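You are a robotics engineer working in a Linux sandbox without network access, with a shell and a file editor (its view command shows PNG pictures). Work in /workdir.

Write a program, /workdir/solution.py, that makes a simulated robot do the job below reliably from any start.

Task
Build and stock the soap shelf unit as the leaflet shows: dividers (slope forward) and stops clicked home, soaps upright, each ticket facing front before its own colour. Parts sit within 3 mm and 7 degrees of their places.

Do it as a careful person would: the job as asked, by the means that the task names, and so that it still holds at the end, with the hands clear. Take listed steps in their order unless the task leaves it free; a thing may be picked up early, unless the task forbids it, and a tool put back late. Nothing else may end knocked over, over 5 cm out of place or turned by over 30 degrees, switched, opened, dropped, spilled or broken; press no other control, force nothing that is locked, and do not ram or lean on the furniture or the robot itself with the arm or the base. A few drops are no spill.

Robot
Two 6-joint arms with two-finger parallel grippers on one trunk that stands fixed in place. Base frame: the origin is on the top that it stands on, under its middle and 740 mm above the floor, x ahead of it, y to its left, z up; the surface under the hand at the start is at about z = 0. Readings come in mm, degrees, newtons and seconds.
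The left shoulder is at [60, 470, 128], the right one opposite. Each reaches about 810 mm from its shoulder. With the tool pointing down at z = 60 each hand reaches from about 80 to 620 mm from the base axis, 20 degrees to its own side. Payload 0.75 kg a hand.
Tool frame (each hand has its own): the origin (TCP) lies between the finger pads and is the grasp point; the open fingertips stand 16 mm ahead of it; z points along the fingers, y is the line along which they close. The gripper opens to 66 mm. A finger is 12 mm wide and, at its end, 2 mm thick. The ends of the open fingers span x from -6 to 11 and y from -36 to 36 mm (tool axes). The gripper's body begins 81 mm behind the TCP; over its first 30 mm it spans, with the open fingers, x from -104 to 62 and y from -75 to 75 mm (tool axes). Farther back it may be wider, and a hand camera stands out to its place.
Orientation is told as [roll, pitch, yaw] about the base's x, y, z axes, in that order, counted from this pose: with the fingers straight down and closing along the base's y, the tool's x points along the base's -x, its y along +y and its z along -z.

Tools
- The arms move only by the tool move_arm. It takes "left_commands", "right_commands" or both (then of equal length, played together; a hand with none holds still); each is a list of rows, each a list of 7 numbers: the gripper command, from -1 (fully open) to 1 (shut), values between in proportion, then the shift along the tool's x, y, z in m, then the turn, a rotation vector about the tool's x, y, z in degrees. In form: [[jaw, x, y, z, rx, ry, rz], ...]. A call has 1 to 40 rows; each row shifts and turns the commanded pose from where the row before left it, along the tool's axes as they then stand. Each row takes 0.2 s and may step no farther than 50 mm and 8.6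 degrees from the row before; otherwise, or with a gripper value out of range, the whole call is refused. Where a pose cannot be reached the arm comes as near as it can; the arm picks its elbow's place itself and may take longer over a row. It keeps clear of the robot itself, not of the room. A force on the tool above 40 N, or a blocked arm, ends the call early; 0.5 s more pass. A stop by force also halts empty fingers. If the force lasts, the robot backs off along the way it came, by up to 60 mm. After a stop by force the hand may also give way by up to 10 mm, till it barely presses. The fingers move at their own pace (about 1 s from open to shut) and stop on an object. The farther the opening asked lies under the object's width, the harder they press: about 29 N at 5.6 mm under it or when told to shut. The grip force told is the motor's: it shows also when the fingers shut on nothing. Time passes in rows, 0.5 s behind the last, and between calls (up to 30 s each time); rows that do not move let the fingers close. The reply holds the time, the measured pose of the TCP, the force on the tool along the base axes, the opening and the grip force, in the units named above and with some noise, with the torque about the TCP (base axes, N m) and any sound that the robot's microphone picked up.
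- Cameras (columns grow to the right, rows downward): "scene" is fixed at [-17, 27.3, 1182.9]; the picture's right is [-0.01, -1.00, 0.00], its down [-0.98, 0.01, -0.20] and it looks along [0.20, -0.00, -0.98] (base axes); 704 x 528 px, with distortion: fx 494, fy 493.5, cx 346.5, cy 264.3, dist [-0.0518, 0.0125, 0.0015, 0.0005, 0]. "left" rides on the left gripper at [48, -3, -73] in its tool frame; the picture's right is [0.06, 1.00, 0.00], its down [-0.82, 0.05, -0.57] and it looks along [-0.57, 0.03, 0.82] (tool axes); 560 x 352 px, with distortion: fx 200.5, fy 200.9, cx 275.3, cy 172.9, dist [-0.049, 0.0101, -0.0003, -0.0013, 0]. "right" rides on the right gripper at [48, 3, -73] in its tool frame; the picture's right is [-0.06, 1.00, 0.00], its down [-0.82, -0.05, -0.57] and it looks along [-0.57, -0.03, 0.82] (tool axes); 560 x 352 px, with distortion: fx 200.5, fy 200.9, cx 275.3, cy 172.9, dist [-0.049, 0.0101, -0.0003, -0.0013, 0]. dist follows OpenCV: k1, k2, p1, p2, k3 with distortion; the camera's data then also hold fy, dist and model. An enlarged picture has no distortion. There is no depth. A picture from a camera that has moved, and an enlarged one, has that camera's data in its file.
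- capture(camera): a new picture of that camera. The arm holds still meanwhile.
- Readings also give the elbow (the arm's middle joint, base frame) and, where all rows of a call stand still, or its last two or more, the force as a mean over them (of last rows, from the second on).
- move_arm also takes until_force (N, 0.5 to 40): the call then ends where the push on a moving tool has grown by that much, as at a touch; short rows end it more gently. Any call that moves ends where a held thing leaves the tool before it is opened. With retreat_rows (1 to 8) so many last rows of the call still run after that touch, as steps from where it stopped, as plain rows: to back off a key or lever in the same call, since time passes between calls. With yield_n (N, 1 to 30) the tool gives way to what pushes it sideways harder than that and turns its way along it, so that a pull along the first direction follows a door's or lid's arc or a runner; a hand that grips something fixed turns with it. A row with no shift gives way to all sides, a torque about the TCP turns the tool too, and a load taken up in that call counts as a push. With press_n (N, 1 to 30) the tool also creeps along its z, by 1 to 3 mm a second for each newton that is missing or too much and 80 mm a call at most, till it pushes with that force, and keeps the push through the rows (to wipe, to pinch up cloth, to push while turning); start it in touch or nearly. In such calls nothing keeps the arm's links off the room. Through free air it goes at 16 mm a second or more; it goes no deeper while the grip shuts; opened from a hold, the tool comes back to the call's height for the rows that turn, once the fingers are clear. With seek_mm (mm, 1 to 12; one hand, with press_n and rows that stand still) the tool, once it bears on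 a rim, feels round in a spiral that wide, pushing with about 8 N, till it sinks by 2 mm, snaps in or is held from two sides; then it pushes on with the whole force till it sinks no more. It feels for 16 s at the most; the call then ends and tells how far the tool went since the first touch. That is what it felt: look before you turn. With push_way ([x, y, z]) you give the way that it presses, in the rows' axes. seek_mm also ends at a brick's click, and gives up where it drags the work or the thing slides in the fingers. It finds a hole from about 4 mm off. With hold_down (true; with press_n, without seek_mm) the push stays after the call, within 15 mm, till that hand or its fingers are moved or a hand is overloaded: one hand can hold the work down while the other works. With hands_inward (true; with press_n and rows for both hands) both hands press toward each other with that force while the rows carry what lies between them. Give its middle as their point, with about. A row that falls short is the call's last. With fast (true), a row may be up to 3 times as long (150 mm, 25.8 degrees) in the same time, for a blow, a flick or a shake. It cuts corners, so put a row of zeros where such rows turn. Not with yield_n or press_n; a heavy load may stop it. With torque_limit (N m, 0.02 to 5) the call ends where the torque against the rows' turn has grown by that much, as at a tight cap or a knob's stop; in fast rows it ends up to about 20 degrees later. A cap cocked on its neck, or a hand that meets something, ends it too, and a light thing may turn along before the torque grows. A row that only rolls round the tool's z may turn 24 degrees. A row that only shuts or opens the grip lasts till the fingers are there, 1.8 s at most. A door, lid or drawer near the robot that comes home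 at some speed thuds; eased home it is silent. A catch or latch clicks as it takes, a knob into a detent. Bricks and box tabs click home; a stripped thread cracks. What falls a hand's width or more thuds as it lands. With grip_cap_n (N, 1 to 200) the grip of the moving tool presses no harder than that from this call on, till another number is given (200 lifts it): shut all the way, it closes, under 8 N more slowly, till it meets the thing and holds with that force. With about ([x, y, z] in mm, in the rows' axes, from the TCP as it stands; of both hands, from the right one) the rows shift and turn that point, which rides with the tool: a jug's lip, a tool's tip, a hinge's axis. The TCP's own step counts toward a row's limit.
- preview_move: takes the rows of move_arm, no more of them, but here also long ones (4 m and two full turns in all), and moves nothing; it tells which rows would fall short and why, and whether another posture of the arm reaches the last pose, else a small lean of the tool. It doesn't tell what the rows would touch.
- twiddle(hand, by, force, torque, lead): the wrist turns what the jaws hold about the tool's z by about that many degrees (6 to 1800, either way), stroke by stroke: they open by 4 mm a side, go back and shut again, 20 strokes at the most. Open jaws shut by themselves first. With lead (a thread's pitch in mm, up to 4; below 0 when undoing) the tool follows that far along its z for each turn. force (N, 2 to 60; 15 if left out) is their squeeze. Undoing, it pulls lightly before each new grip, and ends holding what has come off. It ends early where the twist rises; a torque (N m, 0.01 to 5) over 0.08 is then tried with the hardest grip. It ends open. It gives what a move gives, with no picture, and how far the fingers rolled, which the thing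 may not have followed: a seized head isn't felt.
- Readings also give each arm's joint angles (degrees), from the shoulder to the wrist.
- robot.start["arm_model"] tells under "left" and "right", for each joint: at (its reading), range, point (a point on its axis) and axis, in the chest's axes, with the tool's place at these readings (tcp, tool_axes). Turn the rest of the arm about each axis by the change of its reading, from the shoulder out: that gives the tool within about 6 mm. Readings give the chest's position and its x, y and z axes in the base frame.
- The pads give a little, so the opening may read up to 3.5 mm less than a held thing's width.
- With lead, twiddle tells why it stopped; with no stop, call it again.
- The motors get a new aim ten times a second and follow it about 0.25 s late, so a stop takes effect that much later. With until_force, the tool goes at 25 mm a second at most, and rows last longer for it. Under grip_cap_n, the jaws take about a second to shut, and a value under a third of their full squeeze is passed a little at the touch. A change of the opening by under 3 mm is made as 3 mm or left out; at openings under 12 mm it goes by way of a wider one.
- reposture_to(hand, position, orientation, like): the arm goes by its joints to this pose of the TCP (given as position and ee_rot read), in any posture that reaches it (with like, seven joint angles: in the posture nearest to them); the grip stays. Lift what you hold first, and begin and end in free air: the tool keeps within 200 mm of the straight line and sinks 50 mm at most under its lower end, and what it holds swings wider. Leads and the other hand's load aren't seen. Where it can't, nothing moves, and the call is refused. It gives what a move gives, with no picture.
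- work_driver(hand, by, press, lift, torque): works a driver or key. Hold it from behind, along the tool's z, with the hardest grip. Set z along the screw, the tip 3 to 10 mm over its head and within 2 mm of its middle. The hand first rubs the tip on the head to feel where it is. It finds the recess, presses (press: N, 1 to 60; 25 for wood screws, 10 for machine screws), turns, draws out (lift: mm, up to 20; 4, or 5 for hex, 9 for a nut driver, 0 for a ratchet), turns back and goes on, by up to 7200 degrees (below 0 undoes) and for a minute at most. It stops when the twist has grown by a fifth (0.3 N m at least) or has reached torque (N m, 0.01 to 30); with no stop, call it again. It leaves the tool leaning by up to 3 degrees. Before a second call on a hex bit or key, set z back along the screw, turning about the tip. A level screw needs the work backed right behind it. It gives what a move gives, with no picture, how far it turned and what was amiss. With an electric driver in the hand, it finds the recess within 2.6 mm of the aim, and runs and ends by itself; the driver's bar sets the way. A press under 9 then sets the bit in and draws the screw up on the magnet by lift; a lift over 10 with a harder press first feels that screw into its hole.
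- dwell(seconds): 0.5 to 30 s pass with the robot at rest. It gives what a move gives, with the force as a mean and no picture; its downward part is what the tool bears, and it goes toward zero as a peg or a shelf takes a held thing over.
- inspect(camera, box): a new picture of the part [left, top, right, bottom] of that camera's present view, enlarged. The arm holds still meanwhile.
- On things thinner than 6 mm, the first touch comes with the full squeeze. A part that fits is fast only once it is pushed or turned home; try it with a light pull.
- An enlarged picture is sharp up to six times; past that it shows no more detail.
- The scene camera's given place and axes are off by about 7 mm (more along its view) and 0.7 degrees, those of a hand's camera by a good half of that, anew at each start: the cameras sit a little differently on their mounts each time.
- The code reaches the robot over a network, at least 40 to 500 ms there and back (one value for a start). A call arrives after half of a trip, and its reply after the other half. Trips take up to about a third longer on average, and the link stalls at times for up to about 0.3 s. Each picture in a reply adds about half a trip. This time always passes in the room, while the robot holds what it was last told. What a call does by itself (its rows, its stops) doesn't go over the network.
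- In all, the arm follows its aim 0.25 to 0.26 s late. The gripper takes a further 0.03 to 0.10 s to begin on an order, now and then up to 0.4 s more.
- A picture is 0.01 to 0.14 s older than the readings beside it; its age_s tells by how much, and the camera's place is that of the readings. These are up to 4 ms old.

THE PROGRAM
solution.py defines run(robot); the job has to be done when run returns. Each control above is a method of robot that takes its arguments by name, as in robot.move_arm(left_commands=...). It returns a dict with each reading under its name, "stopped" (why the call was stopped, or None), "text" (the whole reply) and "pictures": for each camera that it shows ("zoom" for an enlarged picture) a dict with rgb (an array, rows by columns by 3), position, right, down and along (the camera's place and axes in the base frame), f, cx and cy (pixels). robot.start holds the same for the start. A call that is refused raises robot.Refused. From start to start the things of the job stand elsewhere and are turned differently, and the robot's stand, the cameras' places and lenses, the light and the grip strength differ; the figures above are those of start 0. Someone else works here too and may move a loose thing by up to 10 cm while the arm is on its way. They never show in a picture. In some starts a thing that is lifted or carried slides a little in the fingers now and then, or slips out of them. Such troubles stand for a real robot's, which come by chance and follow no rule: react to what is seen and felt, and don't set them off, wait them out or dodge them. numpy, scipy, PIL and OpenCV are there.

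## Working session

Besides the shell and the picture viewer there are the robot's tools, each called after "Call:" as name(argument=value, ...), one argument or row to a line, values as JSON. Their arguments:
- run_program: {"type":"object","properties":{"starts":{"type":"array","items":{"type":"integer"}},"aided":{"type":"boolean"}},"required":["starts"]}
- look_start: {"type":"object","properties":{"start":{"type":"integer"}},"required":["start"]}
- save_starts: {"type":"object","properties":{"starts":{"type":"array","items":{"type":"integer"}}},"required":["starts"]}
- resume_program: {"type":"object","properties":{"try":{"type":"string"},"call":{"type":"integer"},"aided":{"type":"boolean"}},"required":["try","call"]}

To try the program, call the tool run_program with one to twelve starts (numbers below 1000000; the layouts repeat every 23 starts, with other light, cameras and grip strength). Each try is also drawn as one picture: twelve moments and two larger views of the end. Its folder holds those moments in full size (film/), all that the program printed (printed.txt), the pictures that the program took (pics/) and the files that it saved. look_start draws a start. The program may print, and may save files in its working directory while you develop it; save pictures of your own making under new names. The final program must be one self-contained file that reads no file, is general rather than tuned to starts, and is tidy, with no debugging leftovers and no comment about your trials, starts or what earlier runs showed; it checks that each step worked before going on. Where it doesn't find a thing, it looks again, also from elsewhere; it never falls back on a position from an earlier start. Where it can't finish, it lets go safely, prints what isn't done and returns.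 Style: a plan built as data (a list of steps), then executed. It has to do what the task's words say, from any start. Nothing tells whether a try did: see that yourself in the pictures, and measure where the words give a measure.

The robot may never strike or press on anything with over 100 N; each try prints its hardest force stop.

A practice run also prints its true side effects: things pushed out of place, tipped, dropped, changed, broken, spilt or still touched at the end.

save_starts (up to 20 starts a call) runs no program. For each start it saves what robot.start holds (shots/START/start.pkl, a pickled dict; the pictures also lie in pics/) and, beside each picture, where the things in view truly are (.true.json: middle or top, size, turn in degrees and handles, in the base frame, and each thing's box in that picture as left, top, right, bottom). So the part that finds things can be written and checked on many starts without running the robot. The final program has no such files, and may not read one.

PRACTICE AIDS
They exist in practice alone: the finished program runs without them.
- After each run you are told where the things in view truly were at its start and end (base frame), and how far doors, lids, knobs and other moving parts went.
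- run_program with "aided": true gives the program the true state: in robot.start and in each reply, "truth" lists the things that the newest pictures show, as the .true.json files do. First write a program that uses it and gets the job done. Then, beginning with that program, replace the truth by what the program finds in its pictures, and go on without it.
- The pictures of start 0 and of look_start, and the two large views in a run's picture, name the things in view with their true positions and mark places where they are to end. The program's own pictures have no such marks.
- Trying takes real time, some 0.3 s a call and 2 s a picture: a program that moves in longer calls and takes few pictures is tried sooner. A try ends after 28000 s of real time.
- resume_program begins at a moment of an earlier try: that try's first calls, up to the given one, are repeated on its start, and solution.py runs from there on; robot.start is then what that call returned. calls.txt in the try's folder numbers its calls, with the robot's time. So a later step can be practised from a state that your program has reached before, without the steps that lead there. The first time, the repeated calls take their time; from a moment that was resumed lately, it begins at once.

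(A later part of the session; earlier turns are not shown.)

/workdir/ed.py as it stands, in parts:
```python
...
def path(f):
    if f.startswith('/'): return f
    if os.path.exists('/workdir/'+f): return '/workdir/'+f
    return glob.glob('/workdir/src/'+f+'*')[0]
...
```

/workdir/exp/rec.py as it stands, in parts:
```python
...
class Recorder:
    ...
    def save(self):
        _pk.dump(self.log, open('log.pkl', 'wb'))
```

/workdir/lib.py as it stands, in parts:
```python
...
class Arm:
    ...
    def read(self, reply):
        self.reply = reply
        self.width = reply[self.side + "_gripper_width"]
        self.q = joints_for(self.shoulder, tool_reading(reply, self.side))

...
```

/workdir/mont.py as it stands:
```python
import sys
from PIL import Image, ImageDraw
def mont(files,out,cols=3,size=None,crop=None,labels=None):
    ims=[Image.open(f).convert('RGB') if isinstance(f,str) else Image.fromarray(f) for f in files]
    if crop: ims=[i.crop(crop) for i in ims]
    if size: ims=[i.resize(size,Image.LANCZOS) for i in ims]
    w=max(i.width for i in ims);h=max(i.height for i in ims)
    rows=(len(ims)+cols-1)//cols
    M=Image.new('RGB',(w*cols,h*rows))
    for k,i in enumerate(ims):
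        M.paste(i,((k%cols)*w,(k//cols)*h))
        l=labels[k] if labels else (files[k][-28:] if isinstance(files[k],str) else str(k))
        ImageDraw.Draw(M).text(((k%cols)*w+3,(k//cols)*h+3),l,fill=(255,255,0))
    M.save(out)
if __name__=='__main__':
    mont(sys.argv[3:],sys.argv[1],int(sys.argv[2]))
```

Call:
run_program(
  starts=[64,65,70,71,72,73,74,75,76,77,78,79],
)

```text
start 64: the program ran to its end; ended at 1113 s after 582 calls; force stops 0; side effects: none; picture: runs/029_start64/film.png
truly, at the start (base frame, mm): green price ticket middle [132.0, 193.0, 23.0], turned -83.0 degrees; green soap carton middle [406.0, -48.0, 42.0], turned 129.0 degrees; green soap carton middle [383.0, -260.0, 42.0], turned 118.0 degrees; pink price ticket middle [140.0, 129.0, 23.0], turned -83.0 degrees; pink soap carton middle [474.0, -296.0, 42.0], turned 125.0 degrees; pink soap carton middle [75.0, -179.0, 42.0], turned -49.0 degrees; orange price ticket middle [125.0, 256.0, 23.0], turned -83.0 degrees; orange soap carton middle [330.0, -454.0, 42.0], turned 111.0 degrees; orange soap carton middle [449.0, -150.0, 42.0], turned -12.0 degrees; divider middle [262.0, 208.0, 35.0], turned -173.0 degrees; divider middle [297.0, 212.0, 35.0], turned -173.0 degrees; divider middle [333.0, 216.0, 35.0], turned -173.0 degrees; divider middle [369.0, 220.0, 35.0], turned -173.0 degrees; front stop middle [165.0, 261.0, 23.0], turned -83.0 degrees; back stop middle [212.0, 266.0, 36.0], turned -83.0 degrees; front stop middle [172.0, 197.0, 23.0], turned -83.0 degrees
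truly, at the end (base frame, mm): green price ticket middle [226.0, 14.0, 26.0], turned -90.0 degrees; green soap carton middle [299.0, 15.0, 60.0], turned 89.0 degrees; green soap carton middle [271.0, 15.0, 60.0], turned 90.0 degrees; pink price ticket middle [226.0, -50.0, 26.0], turned -90.0 degrees; pink soap carton middle [300.0, -50.0, 60.0], turned 90.0 degrees; pink soap carton middle [271.0, -51.0, 60.0], turned -90.0 degrees; orange price ticket middle [226.0, -114.0, 26.0], turned -90.0 degrees; orange soap carton middle [271.0, -113.0, 60.0], turned 90.0 degrees; orange soap carton middle [300.0, -115.0, 60.0], turned -90.0 degrees; divider middle [292.0, -18.0, 38.0], turned -90.0 degrees; divider middle [292.0, -146.0, 38.0], turned -90.0 degrees; divider middle [292.0, -82.0, 38.0], turned -90.0 degrees; divider middle [292.0, 46.0, 38.0], turned -90.0 degrees; front stop middle [255.0, 14.0, 26.0], turned -90.0 degrees; back stop middle [323.0, 14.0, 39.0], turned -90.0 degrees; front stop middle [255.0, -50.0, 26.0], turned -90.0 degrees
The unit is built and stocked.

start 65: the program ran to its end; ended at 1120 s after 614 calls; force stops 0; side effects: none; picture: runs/029_start65/film.png
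truly, at the start (base frame, mm): green price ticket middle [143.0, 255.0, 23.0], turned -89.0 degrees; green soap carton middle [246.0, -368.0, 42.0], turned 110.0 degrees; green soap carton middle [283.0, -180.0, 42.0], turned -83.0 degrees; pink price ticket middle [144.0, 191.0, 23.0], turned -89.0 degrees; pink soap carton middle [125.0, 3.0, 42.0], turned 1.0 degrees; pink soap carton middle [245.0, -255.0, 42.0], turned -31.0 degrees; orange price ticket middle [142.0, 319.0, 23.0], turned -89.0 degrees; orange soap carton middle [445.0, 15.0, 42.0], turned -60.0 degrees; orange soap carton middle [450.0, -199.0, 42.0], turned -133.0 degrees; divider middle [273.0, 257.0, 35.0], turned -179.0 degrees; divider middle [309.0, 258.0, 35.0], turned -179.0 degrees; divider middle [345.0, 258.0, 35.0], turned -179.0 degrees; divider middle [381.0, 259.0, 35.0], turned -179.0 degrees; front stop middle [182.0, 320.0, 23.0], turned -89.0 degrees; back stop middle [230.0, 320.0, 36.0], turned -89.0 degrees; front stop middle [183.0, 256.0, 23.0], turned -89.0 degrees
truly, at the end (base frame, mm): green price ticket middle [226.0, 64.0, 26.0], turned -90.0 degrees; green soap carton middle [298.0, 64.0, 60.0], turned -90.0 degrees; green soap carton middle [270.0, 65.0, 60.0], turned -90.0 degrees; pink price ticket middle [226.0, 0.0, 26.0], turned -90.0 degrees; pink soap carton middle [300.0, 0.0, 60.0], turned 90.0 degrees; pink soap carton middle [271.0, 1.0, 60.0], turned 90.0 degrees; orange price ticket middle [226.0, -64.0, 26.0], turned -90.0 degrees; orange soap carton middle [299.0, -62.0, 60.0], turned 90.0 degrees; orange soap carton middle [270.0, -65.0, 60.0], turned -90.0 degrees; divider middle [292.0, -96.0, 38.0], turned -90.0 degrees; divider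 middle [292.0, -32.0, 38.0], turned -90.0 degrees; divider middle [292.0, 32.0, 38.0], turned -90.0 degrees; divider middle [292.0, 96.0, 38.0], turned -90.0 degrees; front stop middle [255.0, 64.0, 26.0], turned -90.0 degrees; back stop middle [323.0, 64.0, 39.0], turned -90.0 degrees; front stop middle [255.0, 0.0, 26.0], turned -90.0 degrees
The unit is built and stocked.

start 70: the program ran to its end; ended at 1175 s after 663 calls; force stops 0; side effects: none; picture: runs/029_start70/film.png
truly, at the start (base frame, mm): green price ticket middle [145.0, 277.0, 23.0], turned -99.0 degrees; green soap carton middle [372.0, -155.0, 42.0], turned -152.0 degrees; green soap carton middle [272.0, -240.0, 42.0], turned 15.0 degrees; pink price ticket middle [135.0, 213.0, 23.0], turned -99.0 degrees; pink soap carton middle [350.0, -274.0, 42.0], turned -23.0 degrees; pink soap carton middle [271.0, -327.0, 42.0], turned 103.0 degrees; orange price ticket middle [154.0, 340.0, 23.0], turned -99.0 degrees; orange soap carton middle [155.0, 89.0, 42.0], turned -106.0 degrees; orange soap carton middle [87.0, 9.0, 42.0], turned 77.0 degrees; divider middle [273.0, 257.0, 35.0], turned 171.0 degrees; divider middle [309.0, 251.0, 35.0], turned 171.0 degrees; divider middle [344.0, 246.0, 35.0], turned 171.0 degrees; divider middle [380.0, 240.0, 35.0], turned 171.0 degrees; front stop middle [194.0, 334.0, 23.0], turned -99.0 degrees; back stop middle [241.0, 326.0, 36.0], turned -99.0 degrees; front stop middle [184.0, 270.0, 23.0], turned -99.0 degrees
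truly, at the end (base frame, mm): green price ticket middle [227.0, 64.0, 26.0], turned -90.0 degrees; green soap carton middle [271.0, 66.0, 60.0], turned -90.0 degrees; green soap carton middle [299.0, 64.0, 60.0], turned 90.0 degrees; pink price ticket middle [225.0, 0.0, 26.0], turned -90.0 degrees; pink soap carton middle [271.0, 2.0, 60.0], turned 90.0 degrees; pink soap carton middle [300.0, 1.0, 60.0], turned 90.0 degrees; orange price ticket middle [226.0, -64.0, 26.0], turned -90.0 degrees; orange soap carton middle [270.0, -62.0, 60.0], turned -90.0 degrees; orange soap carton middle [299.0, -64.0, 60.0], turned 90.0 degrees; divider middle [292.0, -96.0, 38.0], turned -90.0 degrees; divider middle [292.0, -32.0, 38.0], turned -90.0 degrees; divider middle [292.0, 32.0, 38.0], turned -90.0 degrees; divider middle [292.0, 96.0, 38.0], turned -90.0 degrees; front stop middle [255.0, 64.0, 26.0], turned -90.0 degrees; front stop middle [255.0, 0.0, 26.0], turned -90.0 degrees; back stop middle [323.0, -64.0, 39.0], turned -90.0 degrees
The unit is built and stocked.

start 71: the program ran to its end; ended at 1178 s after 666 calls; force stops 0; side effects: none; picture: runs/029_start71/film.png
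truly, at the start (base frame, mm): green price ticket middle [199.0, 173.0, 23.0], turned -89.0 degrees; green soap carton middle [180.0, -264.0, 42.0], turned 80.0 degrees; green soap carton middle [374.0, -346.0, 42.0], turned -109.0 degrees; pink price ticket middle [201.0, 109.0, 23.0], turned -89.0 degrees; pink soap carton middle [84.0, -113.0, 42.0], turned 2.0 degrees; pink soap carton middle [306.0, -287.0, 42.0], turned 103.0 degrees; orange price ticket middle [197.0, 237.0, 23.0], turned -89.0 degrees; orange soap carton middle [431.0, -69.0, 42.0], turned 51.0 degrees; orange soap carton middle [331.0, -442.0, 42.0], turned 11.0 degrees; divider middle [329.0, 177.0, 35.0], turned -179.0 degrees; divider middle [365.0, 178.0, 35.0], turned -179.0 degrees; divider middle [401.0, 179.0, 35.0], turned -179.0 degrees; divider middle [437.0, 180.0, 35.0], turned -179.0 degrees; front stop middle [237.0, 238.0, 23.0], turned -89.0 degrees; back stop middle [285.0, 240.0, 36.0], turned -89.0 degrees; front stop middle [239.0, 174.0, 23.0], turned -89.0 degrees
truly, at the end (base frame, mm): green price ticket middle [226.0, -36.0, 26.0], turned -90.0 degrees; green soap carton middle [300.0, -37.0, 60.0], turned 90.0 degrees; green soap carton middle [271.0, -36.0, 60.0], turned -90.0 degrees; pink price ticket middle [227.0, -100.0, 26.0], turned -90.0 degrees; pink soap carton middle [300.0, -101.0, 60.0], turned -90.0 degrees; pink soap carton middle [271.0, -100.0, 60.0], turned 90.0 degrees; orange price ticket middle [227.0, -164.0, 26.0], turned -90.0 degrees; orange soap carton middle [300.0, -164.0, 60.0], turned 90.0 degrees; orange soap carton middle [271.0, -163.0, 60.0], turned 90.0 degrees; divider middle [292.0, -196.0, 38.0], turned -90.0 degrees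; divider middle [292.0, -132.0, 38.0], turned -90.0 degrees; divider middle [292.0, -68.0, 38.0], turned -90.0 degrees; divider middle [292.0, -4.0, 38.0], turned -90.0 degrees; front stop middle [255.0, -36.0, 26.0], turned -90.0 degrees; back stop middle [323.0, -36.0, 39.0], turned -90.0 degrees; front stop middle [255.0, -100.0, 26.0], turned -90.0 degrees
The unit is built and stocked.

start 72: the program ran to its end; ended at 842 s after 604 calls; force stops 0; side effects: none; picture: runs/029_start72/film.png
truly, at the start (base frame, mm): green price ticket middle [184.0, 89.0, 23.0], turned -82.0 degrees; green soap carton middle [114.0, -60.0, 42.0], turned 59.0 degrees; green soap carton middle [330.0, -350.0, 42.0], turned 93.0 degrees; pink price ticket middle [194.0, 25.0, 23.0], turned -82.0 degrees; pink soap carton middle [265.0, -414.0, 42.0], turned -32.0 degrees; pink soap carton middle [159.0, -342.0, 42.0], turned -148.0 degrees; orange price ticket middle [175.0, 152.0, 23.0], turned -82.0 degrees; orange soap carton middle [143.0, -185.0, 42.0], turned -3.0 degrees; orange soap carton middle [446.0, -287.0, 42.0], turned 53.0 degrees; divider middle [313.0, 107.0, 35.0], turned -172.0 degrees; divider middle [349.0, 113.0, 35.0], turned -172.0 degrees; divider middle [384.0, 118.0, 35.0], turned -172.0 degrees; divider middle [420.0, 123.0, 35.0], turned -172.0 degrees; front stop middle [215.0, 158.0, 23.0], turned -82.0 degrees; back stop middle [262.0, 165.0, 36.0], turned -82.0 degrees; front stop middle [224.0, 94.0, 23.0], turned -82.0 degrees
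truly, at the end (base frame, mm): green price ticket middle [226.0, -86.0, 26.0], turned -90.0 degrees; green soap carton middle [299.0, -86.0, 60.0], turned 90.0 degrees; green soap carton middle [271.0, -85.0, 60.0], turned 90.0 degrees; pink price ticket middle [226.0, -150.0, 26.0], turned -90.0 degrees; pink soap carton middle [272.0, -150.0, 60.0], turned 90.0 degrees; pink soap carton middle [300.0, -149.0, 60.0], turned -90.0 degrees; orange price ticket middle [226.0, -214.0, 26.0], turned -90.0 degrees; orange soap carton middle [271.0, -214.0, 60.0], turned -90.0 degrees; orange soap carton middle [298.0, -214.0, 60.0], turned -90.0 degrees; divider middle [292.0, -246.0, 38.0], turned -90.0 degrees; divider middle [292.0, -182.0, 38.0], turned -90.0 degrees; divider middle [292.0, -118.0, 38.0], turned -90.0 degrees; divider middle [292.0, -54.0, 38.0], turned -90.0 degrees; front stop middle [255.0, -86.0, 26.0], turned -90.0 degrees; back stop middle [323.0, -86.0, 39.0], turned -91.0 degrees; front stop middle [255.0, -150.0, 26.0], turned -90.0 degrees
The unit is built and stocked.

start 73: the program ran to its end; ended at 1052 s after 647 calls; force stops 0; side effects: none; picture: runs/029_start73/film.png
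truly, at the start (base frame, mm): green price ticket middle [204.0, 184.0, 23.0], turned -84.0 degrees; green soap carton middle [148.0, -48.0, 42.0], turned -72.0 degrees; green soap carton middle [242.0, -231.0, 42.0], turned -126.0 degrees; pink price ticket middle [211.0, 120.0, 23.0], turned -84.0 degrees; pink soap carton middle [51.0, -216.0, 42.0], turned -129.0 degrees; pink soap carton middle [402.0, -229.0, 42.0], turned 28.0 degrees; orange price ticket middle [197.0, 248.0, 23.0], turned -84.0 degrees; orange soap carton middle [426.0, -133.0, 42.0], turned 161.0 degrees; divider middle [333.0, 198.0, 35.0], turned -174.0 degrees; divider middle [369.0, 201.0, 35.0], turned -174.0 degrees; divider middle [405.0, 205.0, 35.0], turned -174.0 degrees; divider middle [441.0, 209.0, 35.0], turned -174.0 degrees; front stop middle [237.0, 252.0, 23.0], turned -84.0 degrees; back stop middle [284.0, 257.0, 36.0], turned -84.0 degrees; front stop middle [244.0, 188.0, 23.0], turned -84.0 degrees; back stop middle [291.0, 193.0, 36.0], turned -84.0 degrees
truly, at the end (base frame, mm): green price ticket middle [226.0, 14.0, 26.0], turned -90.0 degrees; green soap carton middle [271.0, 13.0, 60.0], turned -90.0 degrees; green soap carton middle [300.0, 14.0, 60.0], turned 90.0 degrees; pink price ticket middle [226.0, -49.0, 26.0], turned -90.0 degrees; pink soap carton middle [300.0, -49.0, 60.0], turned 90.0 degrees; pink soap carton middle [271.0, -50.0, 60.0], turned 90.0 degrees; orange price ticket middle [226.0, -114.0, 26.0], turned -90.0 degrees; orange soap carton middle [299.0, -113.0, 60.0], turned 90.0 degrees; orange soap carton middle [271.0, -113.0, 60.0], turned 90.0 degrees; divider middle [292.0, -146.0, 38.0], turned -90.0 degrees; divider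 middle [292.0, -82.0, 38.0], turned -90.0 degrees; divider middle [292.0, -18.0, 38.0], turned -90.0 degrees; divider middle [292.0, 46.0, 38.0], turned -90.0 degrees; front stop middle [255.0, 14.0, 26.0], turned -90.0 degrees; back stop middle [323.0, 14.0, 39.0], turned -90.0 degrees; front stop middle [255.0, -50.0, 26.0], turned -90.0 degrees
The unit is built and stocked.

start 74: the program ran to its end; ended at 1009 s after 576 calls; force stops 0; side effects: none; picture: runs/029_start74/film.png
truly, at the start (base frame, mm): green price ticket middle [155.0, 255.0, 23.0], turned -87.0 degrees; green soap carton middle [433.0, -110.0, 42.0], turned 81.0 degrees; green soap carton middle [420.0, -193.0, 42.0], turned -174.0 degrees; pink price ticket middle [159.0, 192.0, 23.0], turned -87.0 degrees; pink soap carton middle [120.0, -11.0, 42.0], turned 113.0 degrees; pink soap carton middle [335.0, -236.0, 42.0], turned 178.0 degrees; orange price ticket middle [152.0, 319.0, 23.0], turned -87.0 degrees; orange soap carton middle [248.0, -243.0, 42.0], turned -134.0 degrees; orange soap carton middle [351.0, -376.0, 42.0], turned -130.0 degrees; divider middle [285.0, 263.0, 35.0], turned -177.0 degrees; divider middle [321.0, 265.0, 35.0], turned -177.0 degrees; divider middle [357.0, 267.0, 35.0], turned -177.0 degrees; divider middle [393.0, 269.0, 35.0], turned -177.0 degrees; front stop middle [191.0, 322.0, 23.0], turned -87.0 degrees; back stop middle [239.0, 324.0, 36.0], turned -87.0 degrees; front stop middle [195.0, 258.0, 23.0], turned -87.0 degrees
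truly, at the end (base frame, mm): green price ticket middle [226.0, 64.0, 26.0], turned -90.0 degrees; green soap carton middle [271.0, 65.0, 60.0], turned 90.0 degrees; green soap carton middle [299.0, 64.0, 60.0], turned -90.0 degrees; pink price ticket middle [226.0, 0.0, 26.0], turned -90.0 degrees; pink soap carton middle [298.0, 0.0, 60.0], turned -90.0 degrees; pink soap carton middle [270.0, 1.0, 60.0], turned -90.0 degrees; orange price ticket middle [226.0, -64.0, 26.0], turned -90.0 degrees; orange soap carton middle [300.0, -63.0, 60.0], turned 91.0 degrees; orange soap carton middle [271.0, -65.0, 60.0], turned -89.0 degrees; divider middle [292.0, -96.0, 38.0], turned -90.0 degrees; divider middle [292.0, -32.0, 38.0], turned -90.0 degrees; divider middle [292.0, 32.0, 38.0], turned -90.0 degrees; divider middle [292.0, 96.0, 38.0], turned -90.0 degrees; front stop middle [255.0, 64.0, 26.0], turned -90.0 degrees; front stop middle [255.0, 0.0, 26.0], turned -90.0 degrees; back stop middle [323.0, -64.0, 39.0], turned -90.0 degrees
The unit is built and stocked.

start 75: the program ran to its end; ended at 1117 s after 656 calls; force stops 0; side effects: none; picture: runs/029_start75/film.png
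truly, at the start (base frame, mm): green price ticket middle [190.0, 225.0, 23.0], turned -95.0 degrees; green soap carton middle [344.0, -217.0, 42.0], turned 114.0 degrees; green soap carton middle [279.0, -429.0, 42.0], turned 129.0 degrees; pink price ticket middle [185.0, 161.0, 23.0], turned -95.0 degrees; pink soap carton middle [150.0, -205.0, 42.0], turned -8.0 degrees; pink soap carton middle [470.0, -257.0, 42.0], turned 176.0 degrees; orange price ticket middle [196.0, 289.0, 23.0], turned -95.0 degrees; orange soap carton middle [91.0, -25.0, 42.0], turned 44.0 degrees; orange soap carton middle [98.0, -324.0, 42.0], turned -138.0 degrees; divider middle [320.0, 214.0, 35.0], turned 175.0 degrees; divider middle [356.0, 211.0, 35.0], turned 175.0 degrees; divider middle [392.0, 208.0, 35.0], turned 175.0 degrees; divider middle [428.0, 205.0, 35.0], turned 175.0 degrees; front stop middle [236.0, 285.0, 23.0], turned -95.0 degrees; back stop middle [283.0, 281.0, 36.0], turned -95.0 degrees; front stop middle [230.0, 222.0, 23.0], turned -95.0 degrees
truly, at the end (base frame, mm): green price ticket middle [226.0, 14.0, 26.0], turned -90.0 degrees; green soap carton middle [271.0, 15.0, 60.0], turned 90.0 degrees; green soap carton middle [300.0, 14.0, 60.0], turned 90.0 degrees; pink price ticket middle [226.0, -50.0, 26.0], turned -90.0 degrees; pink soap carton middle [271.0, -51.0, 60.0], turned 90.0 degrees; pink soap carton middle [300.0, -49.0, 60.0], turned 90.0 degrees; orange price ticket middle [226.0, -114.0, 26.0], turned -90.0 degrees; orange soap carton middle [299.0, -115.0, 60.0], turned 90.0 degrees; orange soap carton middle [271.0, -114.0, 60.0], turned -90.0 degrees; divider middle [292.0, -146.0, 38.0], turned -90.0 degrees; divider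 middle [292.0, -82.0, 38.0], turned -90.0 degrees; divider middle [292.0, -18.0, 38.0], turned -90.0 degrees; divider middle [292.0, 46.0, 38.0], turned -90.0 degrees; front stop middle [255.0, 14.0, 26.0], turned -90.0 degrees; back stop middle [323.0, 14.0, 39.0], turned -90.0 degrees; front stop middle [255.0, -50.0, 26.0], turned -90.0 degrees
The unit is built and stocked.

start 76: the program ran to its end; ended at 967 s after 691 calls; force stops 0; side effects: none; picture: runs/029_start76/film.png
truly, at the start (base frame, mm): green price ticket middle [230.0, 183.0, 23.0], turned -80.0 degrees; green soap carton middle [346.0, -312.0, 42.0], turned 122.0 degrees; green soap carton middle [279.0, -220.0, 42.0], turned -44.0 degrees; pink price ticket middle [241.0, 120.0, 23.0], turned -80.0 degrees; pink soap carton middle [449.0, 48.0, 42.0], turned -164.0 degrees; pink soap carton middle [332.0, -436.0, 42.0], turned 56.0 degrees; orange price ticket middle [219.0, 246.0, 23.0], turned -80.0 degrees; orange soap carton middle [432.0, -64.0, 42.0], turned 122.0 degrees; orange soap carton middle [427.0, -279.0, 42.0], turned -124.0 degrees; divider middle [358.0, 206.0, 35.0], turned -170.0 degrees; divider middle [393.0, 212.0, 35.0], turned -170.0 degrees; divider middle [429.0, 219.0, 35.0], turned -170.0 degrees; divider middle [464.0, 225.0, 35.0], turned -170.0 degrees; front stop middle [258.0, 253.0, 23.0], turned -80.0 degrees; back stop middle [305.0, 262.0, 36.0], turned -80.0 degrees; front stop middle [269.0, 190.0, 23.0], turned -80.0 degrees
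truly, at the end (base frame, mm): green price ticket middle [226.0, 14.0, 26.0], turned -90.0 degrees; green soap carton middle [298.0, 14.0, 60.0], turned 90.0 degrees; green soap carton middle [270.0, 15.0, 60.0], turned -90.0 degrees; pink price ticket middle [226.0, -50.0, 26.0], turned -90.0 degrees; pink soap carton middle [299.0, -51.0, 60.0], turned 90.0 degrees; pink soap carton middle [271.0, -50.0, 60.0], turned 90.0 degrees; orange price ticket middle [226.0, -115.0, 26.0], turned -90.0 degrees; orange soap carton middle [271.0, -114.0, 60.0], turned 90.0 degrees; orange soap carton middle [299.0, -113.0, 60.0], turned -90.0 degrees; divider middle [292.0, -146.0, 38.0], turned -90.0 degrees; divider middle [292.0, -82.0, 38.0], turned -90.0 degrees; divider middle [292.0, -18.0, 38.0], turned -90.0 degrees; divider middle [292.0, 46.0, 38.0], turned -90.0 degrees; front stop middle [255.0, 14.0, 26.0], turned -90.0 degrees; front stop middle [255.0, -50.0, 26.0], turned -90.0 degrees; front stop middle [255.0, -114.0, 26.0], turned -90.0 degrees
The unit is built and stocked.

start 77: the program ran to its end; ended at 1075 s after 714 calls; force stops 0; side effects: none; picture: runs/029_start77/film.png
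truly, at the start (base frame, mm): green price ticket middle [158.0, 225.0, 23.0], turned -89.0 degrees; green soap carton middle [410.0, -113.0, 42.0], turned -118.0 degrees; green soap carton middle [270.0, -276.0, 42.0], turned -51.0 degrees; pink price ticket middle [159.0, 161.0, 23.0], turned -89.0 degrees; pink soap carton middle [406.0, 59.0, 42.0], turned -94.0 degrees; pink soap carton middle [390.0, -212.0, 42.0], turned 155.0 degrees; orange price ticket middle [156.0, 289.0, 23.0], turned -89.0 degrees; orange soap carton middle [114.0, 36.0, 42.0], turned -45.0 degrees; orange soap carton middle [492.0, -262.0, 42.0], turned -159.0 degrees; divider middle [288.0, 228.0, 35.0], turned -179.0 degrees; divider middle [323.0, 229.0, 35.0], turned -179.0 degrees; divider middle [359.0, 230.0, 35.0], turned -179.0 degrees; divider middle [395.0, 231.0, 35.0], turned -179.0 degrees; front stop middle [196.0, 290.0, 23.0], turned -89.0 degrees; back stop middle [244.0, 291.0, 36.0], turned -89.0 degrees; front stop middle [198.0, 226.0, 23.0], turned -89.0 degrees
truly, at the end (base frame, mm): green price ticket middle [227.0, 13.0, 26.0], turned -89.0 degrees; green soap carton middle [299.0, 14.0, 60.0], turned -89.0 degrees; green soap carton middle [272.0, 12.0, 60.0], turned -89.0 degrees; pink price ticket middle [228.0, -51.0, 26.0], turned -89.0 degrees; pink soap carton middle [301.0, -49.0, 60.0], turned -89.0 degrees; pink soap carton middle [273.0, -51.0, 60.0], turned -89.0 degrees; orange price ticket middle [230.0, -116.0, 26.0], turned -89.0 degrees; orange soap carton middle [275.0, -113.0, 60.0], turned -89.0 degrees; orange soap carton middle [302.0, -114.0, 60.0], turned -89.0 degrees; divider middle [297.0, -146.0, 38.0], turned -89.0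 degrees; divider middle [295.0, -82.0, 38.0], turned -89.0 degrees; divider middle [294.0, -18.0, 38.0], turned -89.0 degrees; divider middle [292.0, 46.0, 38.0], turned -89.0 degrees; front stop middle [256.0, 13.0, 26.0], turned -88.0 degrees; front stop middle [258.0, -51.0, 26.0], turned -89.0 degrees; front stop middle [259.0, -115.0, 26.0], turned -89.0 degrees
The unit is built and stocked.

start 78: the program ran to its end; ended at 1064 s after 615 calls; force stops 0; side effects: none; picture: runs/029_start78/film.png
truly, at the start (base frame, mm): green price ticket middle [235.0, 199.0, 23.0], turned -88.0 degrees; green soap carton middle [320.0, -326.0, 42.0], turned 99.0 degrees; green soap carton middle [254.0, -248.0, 42.0], turned -65.0 degrees; pink price ticket middle [237.0, 135.0, 23.0], turned -88.0 degrees; pink soap carton middle [100.0, -230.0, 42.0], turned 156.0 degrees; pink soap carton middle [487.0, -313.0, 42.0], turned -103.0 degrees; orange price ticket middle [233.0, 263.0, 23.0], turned -88.0 degrees; orange soap carton middle [386.0, -138.0, 42.0], turned -87.0 degrees; orange soap carton middle [444.0, -61.0, 42.0], turned -4.0 degrees; divider middle [365.0, 204.0, 35.0], turned -178.0 degrees; divider middle [401.0, 205.0, 35.0], turned -178.0 degrees; divider middle [437.0, 206.0, 35.0], turned -178.0 degrees; divider middle [473.0, 208.0, 35.0], turned -178.0 degrees; front stop middle [273.0, 264.0, 23.0], turned -88.0 degrees; back stop middle [320.0, 266.0, 36.0], turned -88.0 degrees; front stop middle [275.0, 200.0, 23.0], turned -88.0 degrees
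truly, at the end (base frame, mm): green price ticket middle [226.0, 14.0, 26.0], turned -90.0 degrees; green soap carton middle [271.0, 14.0, 60.0], turned 90.0 degrees; green soap carton middle [299.0, 15.0, 60.0], turned -90.0 degrees; pink price ticket middle [226.0, -50.0, 26.0], turned -90.0 degrees; pink soap carton middle [300.0, -49.0, 60.0], turned 90.0 degrees; pink soap carton middle [271.0, -49.0, 60.0], turned -90.0 degrees; orange price ticket middle [225.0, -114.0, 26.0], turned -90.0 degrees; orange soap carton middle [271.0, -114.0, 60.0], turned -90.0 degrees; orange soap carton middle [300.0, -114.0, 60.0], turned -90.0 degrees; divider middle [292.0, -146.0, 38.0], turned -90.0 degrees; divider middle [292.0, -82.0, 38.0], turned -90.0 degrees; divider middle [292.0, -18.0, 38.0], turned -90.0 degrees; divider middle [292.0, 46.0, 38.0], turned -90.0 degrees; front stop middle [255.0, -50.0, 26.0], turned -90.0 degrees; back stop middle [323.0, 14.0, 39.0], turned -90.0 degrees; front stop middle [255.0, -114.0, 26.0], turned -90.0 degrees
The unit is built and stocked.

start 79: the program ran to its end; ended at 895 s after 587 calls; force stops 0; side effects: none; picture: runs/029_start79/film.png
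truly, at the start (base frame, mm): green price ticket middle [169.0, 204.0, 23.0], turned -85.0 degrees; green soap carton middle [208.0, -451.0, 42.0], turned 80.0 degrees; green soap carton middle [229.0, -317.0, 42.0], turned 170.0 degrees; pink price ticket middle [174.0, 140.0, 23.0], turned -85.0 degrees; pink soap carton middle [125.0, -25.0, 42.0], turned 41.0 degrees; pink soap carton middle [113.0, -203.0, 42.0], turned 32.0 degrees; orange price ticket middle [164.0, 267.0, 23.0], turned -85.0 degrees; orange soap carton middle [65.0, -298.0, 42.0], turned -123.0 degrees; orange soap carton middle [437.0, -216.0, 42.0], turned -111.0 degrees; divider middle [299.0, 214.0, 35.0], turned -175.0 degrees; divider middle [334.0, 217.0, 35.0], turned -175.0 degrees; divider middle [370.0, 220.0, 35.0], turned -175.0 degrees; divider middle [406.0, 223.0, 35.0], turned -175.0 degrees; front stop middle [204.0, 271.0, 23.0], turned -85.0 degrees; back stop middle [251.0, 275.0, 36.0], turned -85.0 degrees; front stop middle [209.0, 207.0, 23.0], turned -85.0 degrees
truly, at the end (base frame, mm): green price ticket middle [226.0, 14.0, 26.0], turned -90.0 degrees; green soap carton middle [300.0, 14.0, 60.0], turned 90.0 degrees; green soap carton middle [271.0, 14.0, 60.0], turned 91.0 degrees; pink price ticket middle [227.0, -50.0, 26.0], turned -90.0 degrees; pink soap carton middle [300.0, -50.0, 60.0], turned -90.0 degrees; pink soap carton middle [271.0, -51.0, 60.0], turned 90.0 degrees; orange price ticket middle [226.0, -114.0, 26.0], turned -90.0 degrees; orange soap carton middle [299.0, -114.0, 60.0], turned 90.0 degrees; orange soap carton middle [271.0, -113.0, 60.0], turned -90.0 degrees; divider middle [292.0, -146.0, 38.0], turned -90.0 degrees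; divider middle [292.0, -82.0, 38.0], turned -90.0 degrees; divider middle [292.0, -18.0, 38.0], turned -90.0 degrees; divider middle [292.0, 46.0, 38.0], turned -90.0 degrees; front stop middle [255.0, 14.0, 26.0], turned -90.0 degrees; back stop middle [323.0, 14.0, 39.0], turned -90.0 degrees; front stop middle [255.0, -50.0, 26.0], turned -90.0 degrees
The unit is built and stocked.
```

```bash
cd /workdir; for d in runs/029_*; do echo "$d snaps $(grep -c snap $d/log.txt) pops $(grep -c pop $d/log.txt) thud $(grep -c thud $d/log.txt) failed seats $(grep -c 'seat False' $d/log.txt) nudges $(grep -E 'HOP (left|right) base.*base.* (54|27)/' $d/log.txt | wc -l) $(grep END $d/log.txt | tail -1 | cut -c12-)"; grep -E "TROUBLE|LOSE|ACROSS|REVIEW|ONWARD|LAY|NO SIDE" $d/log.txt | sed -E "s/[()']//g" | cut -c1-150; done
```

```text
runs/029_start64 snaps 10 pops 0 thud 0 failed seats 0 nudges 0 END real 1306 cpu 102
 581  1106 REVIEW [fo, -0.1, 1.0, fg, -0.2, 0.3, fp, -0.1, -0.3, bo, 0.2, -1.0, bg, -0.9, 0.6, bp, 0.1, 0.4]
runs/029_start65 snaps 10 pops 0 thud 0 failed seats 1 nudges 1 END real 1270 cpu 83
 349   614   ACROSS ticket [0. 0. 0. 0. 0. 0.] 
 613  1113 REVIEW [fo, -0.2, -0.9, fg, -0.2, 0.2, fp, 0.3, 1.3, bo, -0.0, 1.7, bg, -0.7, -0.4, bp, 0.4, 0.2]
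runs/029_start70 snaps 10 pops 0 thud 0 failed seats 2 nudges 0 END real 1371 cpu 85
 331   574   ACROSS ticket [0. 0. 0. 0. 0. 0.] 
 373   649   ACROSS ticket [0. 0. 0. 0. 0. 0.] 
 662  1168 REVIEW [fo, -0.2, 1.8, fg, -0.3, 0.8, fp, 0.2, 1.2, bo, -0.1, -0.7, bg, -0.3, -0.3, bp, 0.2, 0.1]
runs/029_start71 snaps 10 pops 0 thud 0 failed seats 1 nudges 0 END real 1353 cpu 90
 403   723   ACROSS ticket [0. 0. 0. 0. 0. 0.] 
 665  1172 REVIEW [fo, 0.4, 1.7, fg, -0.2, -0.1, fp, 0.0, -0.0, bo, 0.3, -0.2, bg, 0.1, -0.6, bp, -0.0, -0.6]
runs/029_start72 snaps 10 pops 0 thud 0 failed seats 1 nudges 0 END real 1021 cpu 75
 233   343   ACROSS front stop [0. 0. 0. 0. 0. 0.] 
 603   838 REVIEW [fo, -0.4, 0.1, fg, -0.3, 0.8, fp, 0.7, -0.3, bo, -1.0, 0.0, bg, -0.5, 0.0, bp, 0.7, 0.9]
runs/029_start73 snaps 10 pops 0 thud 0 failed seats 1 nudges 1 END real 1245 cpu 83
 418   679   ACROSS ticket [0. 0. 0. 0. 0. 0.] 
 646  1046 REVIEW [fo, -0.4, 1.4, fg, 0.2, -1.2, fp, -0.3, -0.2, bo, -0.5, 1.1, bg, 0.1, -0.5, bp, -0.1, 0.3]
runs/029_start74 snaps 10 pops 0 thud 0 failed seats 1 nudges 0 END real 1179 cpu 75
 236   414   ACROSS back stop [0. 0. 0. 0. 0. 0.] 
 575  1002 REVIEW [fo, 0.4, -0.9, fg, -0.2, 0.6, fp, -0.4, 0.5, bo, 0.4, 0.3, bg, -0.5, -0.2, bp, -1.4, -0.5]
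runs/029_start75 snaps 10 pops 0 thud 0 failed seats 4 nudges 0 END real 1317 cpu 93
 282   490   ACROSS back stop [0. 0. 0. 0. 0. 0.] 
 297   516   ACROSS back stop [0. 0. 0. 0. 0. 0.] 
 313   544   ACROSS back stop [0. 0. 0. 0. 0. 0.] 
 379   653   ACROSS back stop [ 0.  -0.7 -3.1 -0.2  0.   0. ] 
 655  1111 REVIEW [fo, 0.0, -0.1, fg, -0.1, 0.9, fp, 0.4, -0.6, bo, -0.3, -1.1, bg, 0.8, 0.5, bp, 0.4, 1.2]
runs/029_start76 snaps 10 pops 0 thud 0 failed seats 1 nudges 0 END real 1183 cpu 97
 108   161   ACROSS divider [ 0.   1.3 -5.   1.3  0.   0. ] 
 592   826 TROUBLE travel the right arm was stopped: stopped in row 6 right hand: the held thing left the tool; the commanded pose is now the measured
 594   828 LOSE Sgreen right [ 345.4 -316.4   90.6]
 690   961 REVIEW [fo, -0.2, 0.8, fg, -0.4, 0.7, fp, 0.5, -0.2, bo, -0.2, 0.6, bg, -1.0, -0.2, bp, -0.3, -0.6]
runs/029_start77 snaps 10 pops 0 thud 0 failed seats 1 nudges 3 END real 1357 cpu 129
 423   629   ACROSS ticket [0. 0. 0. 0. 0. 0.] 
 652   982 TROUBLE go the left arm was stopped: stopped in row 5 left hand: the held thing left the tool; the commanded pose is now the measured one
 652   982 LOSE Spink left [298.  -45.6  60.3]
 652   982 TROUBLE lower_soap a soap slipped out
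 713  1069 REVIEW [fo, -0.1, 1.4, fg, 0.0, -1.6, fp, -0.3, -0.1, bo, -0.9, -0.2, bg, -1.7, -0.6, bp, -1.1, 0.8]
runs/029_start78 snaps 10 pops 0 thud 0 failed seats 1 nudges 0 END real 1241 cpu 83
 123   224   ACROSS divider [ 0.   0.  -4.2  2.2  0.   0. ] 
 614  1058 REVIEW [fo, -0.2, 0.0, fg, -0.3, 0.2, fp, -0.2, 0.8, bo, 0.5, 0.3, bg, -0.9, 0.3, bp, 0.4, 0.6]
runs/029_start79 snaps 10 pops 0 thud 0 failed seats 0 nudges 0 END real 1075 cpu 78
 586   890 REVIEW [fo, -0.2, 0.9, fg, -0.2, -0.3, fp, 0.5, -1.1, bo, -0.2, 0.4, bg, 0.5, 0.2, bp, 0.8, 0.2]
```

```bash
cd /workdir; cat /tmp/e1.py | head -30; ls runs/029_start70; ls runs/029_start70/film | tail -4; python3 - <<'EOF'
import glob,re,numpy as np
H=[]
for d in sorted(glob.glob('/workdir/runs/029_*')):
    L=open(d+'/log.txt').read().split('\n')
    for i,l in enumerate(L):
        if ' height ' in l:
            w=l.split();nxt=next(x for x in L[i:] if ' seat ' in x);H.append((float(w[3]),float(w[5]),'True' in nxt,d[-2:],w[0]))
a=np.array([h[:2] for h in H if h[2]]);print(len(a),np.percentile(a,[0,5,50,95,99,100],axis=0).T.round(1))
print([h for h in H if not h[2] or h[1]>3])
EOF
```

```text
"""final true errors of soaps in the base frame (from the last truth of an aided run)"""
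import sys,pickle,glob,numpy as np
for d in sorted(sum((glob.glob('/workdir/runs/%s*'%a) for a in sys.argv[1:]),[])):
    L=pickle.load(open(d+'/log.pkl','rb'));T=[e[2]['truth'] for e in L if e[2].get('truth')][-1]
    D=np.array(sorted([t['centre'][:2] for t in T if t['name']=='divider' and t['centre'][2]==38],key=lambda c:c[1]))
    if len(D)<4: print(d,'dividers',len(D));continue
    tk=np.array([t['centre'][:2] for t in T if 'ticket' in t['name']]).mean(0)
    bx=(D[:,0].mean()-9.1+tk[0]+57.1)/2;by=D[:,1].mean();o=[]
    for t in T:
        if 'soap' in t['name']:
            y=t['centre'][1]-by-dict(g=64,p=0,o=-64)[t['name'][0]];x=t['centre'][0]-bx;r='F' if x<2 else 'B';x-=-12.2 if x<2 else 16.5
            o.append((r+t['name'][0],'%+.1f,%+.1f%s'%(x,y,'!' if np.hypot(x,y)>2.2 else ' ')))
    print(d[-11:],' '.join(a+b for a,b in sorted(o)))
calls.txt
film
film.png
log.pkl
log.txt
pics
printed.txt
solution.py
08_791s.png
09_904s.png
10_1118s.png
11_1175s.png
183 [[-1.5 -0.4  1.   3.7  6.9 12.9]
 [-1.1 -0.4  1.   3.6  6.3 12.5]]
[(3.3, 3.13, True, '64', '118'), (3.32, 3.63, True, '64', '403'), (11.32, 11.29, True, '65', '310'), (7.89, 7.81, False, '65', '341'), (12.94, 12.46, True, '70', '98'), (4.42, 4.76, True, '70', '103'), (3.72, 3.85, True, '70', '129'), (5.98, 5.97, False, '70', '323'), (7.4, 7.99, False, '70', '365'), (3.38, 3.02, True, '71', '141'), (7.28, 7.52, False, '71', '395'), (6.34, 5.93, False, '72', '225'), (5.96, 5.21, True, '72', '241'), (3.45, 3.73, True, '73', '51'), (6.23, 6.04, False, '73', '410'), (7.6, 7.7, False, '74', '228'), (3.76, 3.93, True, '74', '344'), (7.34, 7.22, False, '75', '274'), (7.34, 7.12, False, '75', '289'), (8.11, 8.22, False, '75', '305'), (4.38, 4.36, True, '75', '320'), (4.52, 6.0, False, '75', '371'), (6.23, 6.1, False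, '76', '100'), (4.5, 4.33, True, '76', '165'), (3.85, 3.43, True, '76', '383'), (11.6, 11.43, False, '77', '415'), (6.64, 6.48, False, '78', '115'), (3.54, 3.48, True, '78', '386')]
```

```bash
cd /workdir; python3 - <<'EOF'
import glob,re,numpy as np,collections
R=[]
for d in sorted(glob.glob('/workdir/runs/02[2469]_*')):
    L=open(d+'/log.txt').read().split('\n')
    for i,l in enumerate(L):
        if ' seat ' in l:
            j=i-1;p=[];snap=False
            while ' go ' not in L[j]:
                if ' push ' in L[j]: p.append(int(L[j].split()[3]))
                snap|='snap' in L[j];j-=1
            if p and max(p)>5: R.append(('True' in l,max(p),float(l.split()[-1]),d[-11:],l[:5]))
a=np.array([r[2] for r in R if r[0]]);print(len(a),np.percentile(a,[0,1,5,50,95,99,100]).round(1),collections.Counter(r[1] for r in R if r[0]))
print([r for r in R if r[0] and (r[2]<-2 or r[1]>=29)][:30]);print([r for r in R if not r[0] and '024_start46' not in r[3]])
EOF
awk '$1>=640 && $1<=670' runs/029_start77/log.txt | grep -v "  fit " | cut -c1-140; grep -E "HOP (left|right) base.*base.* (54|27)/|put " runs/029_start77/log.txt | tail -13 | cut -c1-120
```

```text
412 [-3.4 -2.4 -1.5 -0.1  0.7  2.7  4.2] Counter({12: 236, 18: 152, 24: 19, 29: 4, 34: 1})
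[(True, 18, -3.4, '026_start41', '  74 '), (True, 18, -2.03, '026_start41', ' 121 '), (True, 12, -2.72, '026_start55', '  74 '), (True, 18, -2.47, '026_start57', '  74 '), (True, 29, -0.48, '026_start57', ' 275 '), (True, 12, -2.06, '026_start58', ' 208 '), (True, 29, -0.19, '026_start58', ' 278 '), (True, 34, -0.51, '026_start63', ' 464 '), (True, 12, -2.42, '029_start64', '  98 '), (True, 18, -2.4, '029_start72', ' 322 '), (True, 12, -2.25, '029_start73', ' 241 '), (True, 29, -0.2, '029_start74', ' 248 '), (True, 18, -2.1, '029_start76', '  76 '), (True, 18, -2.03, '029_start77', ' 121 '), (True, 29, -1.11, '029_start78', ' 293 ')]
[(False, 34, -3.11, '026_start62', ' 255 '), (False, 34, 0.12, '026_start63', ' 444 ')]
 640   966   go [-0.2  0.2 -2.4  0.4  0.1  0. ]
 641   966   part soap [-0.3 -0.5 -0.8 -0.1  0.2  0.2] 309 0.98 0.96 
 643   968   settle 2 [-0.3 -0.1 -2.   0.4  0.   0.1] -> [ 0.1 -0.5 -0.3  0.4 -0.4 -0.1]
 646   971   jaw 0 53.70 10.20 [-0.6 -0.1  0.   0.   0.  -0.2]
 647   973   go [ 0.5 -1.6  5.9 -0.4 -0.3 -0.2]
 647   973   held [ 0.4  0.  -0.5  0.  -0.4  0. ]
 648   977   travel [-2.6  0.2 -2.8  1.9  1.   0.4]
 649   977   hold 53.7 [-1.8  0.  -6.4  0.1  2.   0.1] 0.2s 
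 650   979   go [-1.6  0.2  2.2 -0.1  0.  -0.1]
 651   979   hold 53.7 [-0.2  0.   0.   0.   0.1  0. ] 0.2s 
 651   979   settle 0 [-0.9  0.6  2.3 -0.2 -0.4 -0.2] -> [-0.9  0.6  2.3 -0.2 -0.4 -0.2]
 652   982   !! stopped in row 5 (left hand): the held thing left the tool; the commanded pose is now the measured one None []
 652   982 TROUBLE go the left arm was stopped: stopped in row 5 (left hand): the held thing left the tool; the commanded pose is now the me
 652   982 LOSE Spink left [298.  -45.6  60.3]
 652   982 TROUBLE lower_soap a soap slipped out
 652   982 RECOVER
 653   984   jaw 27.10 26.90 0.10 [-0.8  0.7 -1.2 -0.1 -0.1 -0.1]
 660   990 soaps []
 661   999   travel [-0.9  0.2 -4.8  0.7  0.2  0. ]
 662   999   part soap [ 0.2  2.2  1.   0.2 -2.1  0.2] 104 0.91 0.80 
 662   999 SEEK True base
 664  1005 soaps []
 664  1005 HOP right base [16.9  2.2] -> base [16.7  0. ] 54/4/-0 yaw 0 12.76
 665  1013   travel [-0.3  0.2  3.7  0.3  0.   0.1]
 666  1013   part soap [ 0.5  0.1 -0.3  0.   0.  -0.9] 70 0.90 0.86 
 667  1015   go [ 0.   0.4 -0.3  0.  -0.1  0. ]
 668  1015   part soap [-0.2  0.1 -0.2  0.   0.   0.6] 85 0.87 0.81 
 668  1015   settle 0 [-0.7  0.  -0.3  0.  -0.2  0.5] -> [-0.7  0.  -0.3  0.  -0.2  0.5]
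 669  1017   go [-1.   0.5  1.4  0.1  0.   0.1]
 670  1017   part soap [ 0.3 -0.1 -0.8  0.   0.   0.1] 50 0.92 0.83 
 439   648   put [0. 0. 0. 0. 0. 0.]
 463   679   put [0. 0. 0. 0. 0. 0.]
 490   722   put [ 0.1  0.7  0.   0.   0.  -0.2]
 517   772   put [ 0.  -1.2  0.   0.   0.   0. ]
 544   813   put [ -0.3  -0.2   0.    0.    0.  179.9]
 583   869   put [  -1.6    2.2    0.     0.     0.  -179.5]
 585   874 HOP right base [ 15.1 -61.8] -> base [ 16.7 -64. ] 54/17/-0 yaw 180 1.27
 604   896   put [  -0.8   -0.1    0.     0.     0.  -179.7]
 633   948   put [ -0.9  -0.3   0.    0.    0.  179.9]
 664  1005 HOP right base [16.9  2.2] -> base [16.7  0. ] 54/4/-0 yaw 0 12.76
 687  1033   put [-2.5 -0.5  0.   0.   0.   0.3]
 689  1038 HOP right base [14.2 -0.5] -> base [16.7  0. ] 54/6/-0 yaw 0 10.24
 709  1064   put [-1.1  1.   0.   0.   0.  -0.2]
```

```bash
cd /workdir; cat > /tmp/ends.py <<'EOF'
"""montage of the unit in the last review picture of each run"""
import sys,glob; sys.path.insert(0,'/workdir')
from dev import *; from lib import *
ims=[]
for d in sorted(sum((glob.glob('/workdir/runs/%s*'%a) for a in sys.argv[1:]),[])):
    f=sorted(glob.glob(d+'/film/*.png'))[-1];im=Image.open(d+'/film.png').convert('RGB')
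    o=np.array(Image.open(f).convert('RGB'));h,w=o.shape[:2]
    o=cv2.resize(o[int(h*.25):int(h*.7),int(w*.25):int(w*.75)],(480,324),interpolation=cv2.INTER_CUBIC);cv2.putText(o,d.split('/')[-1],(5,20),0,.6,(255,255,0),2);ims.append(o)
while len(ims)%4: ims.append(ims[0]*0)
Image.fromarray(np.vstack([np.hstack(ims[i:i+4]) for i in range(0,len(ims),4)])).save('/tmp/ends.png')
EOF
python3 /tmp/ends.py 029
```

```text
(no output)
```

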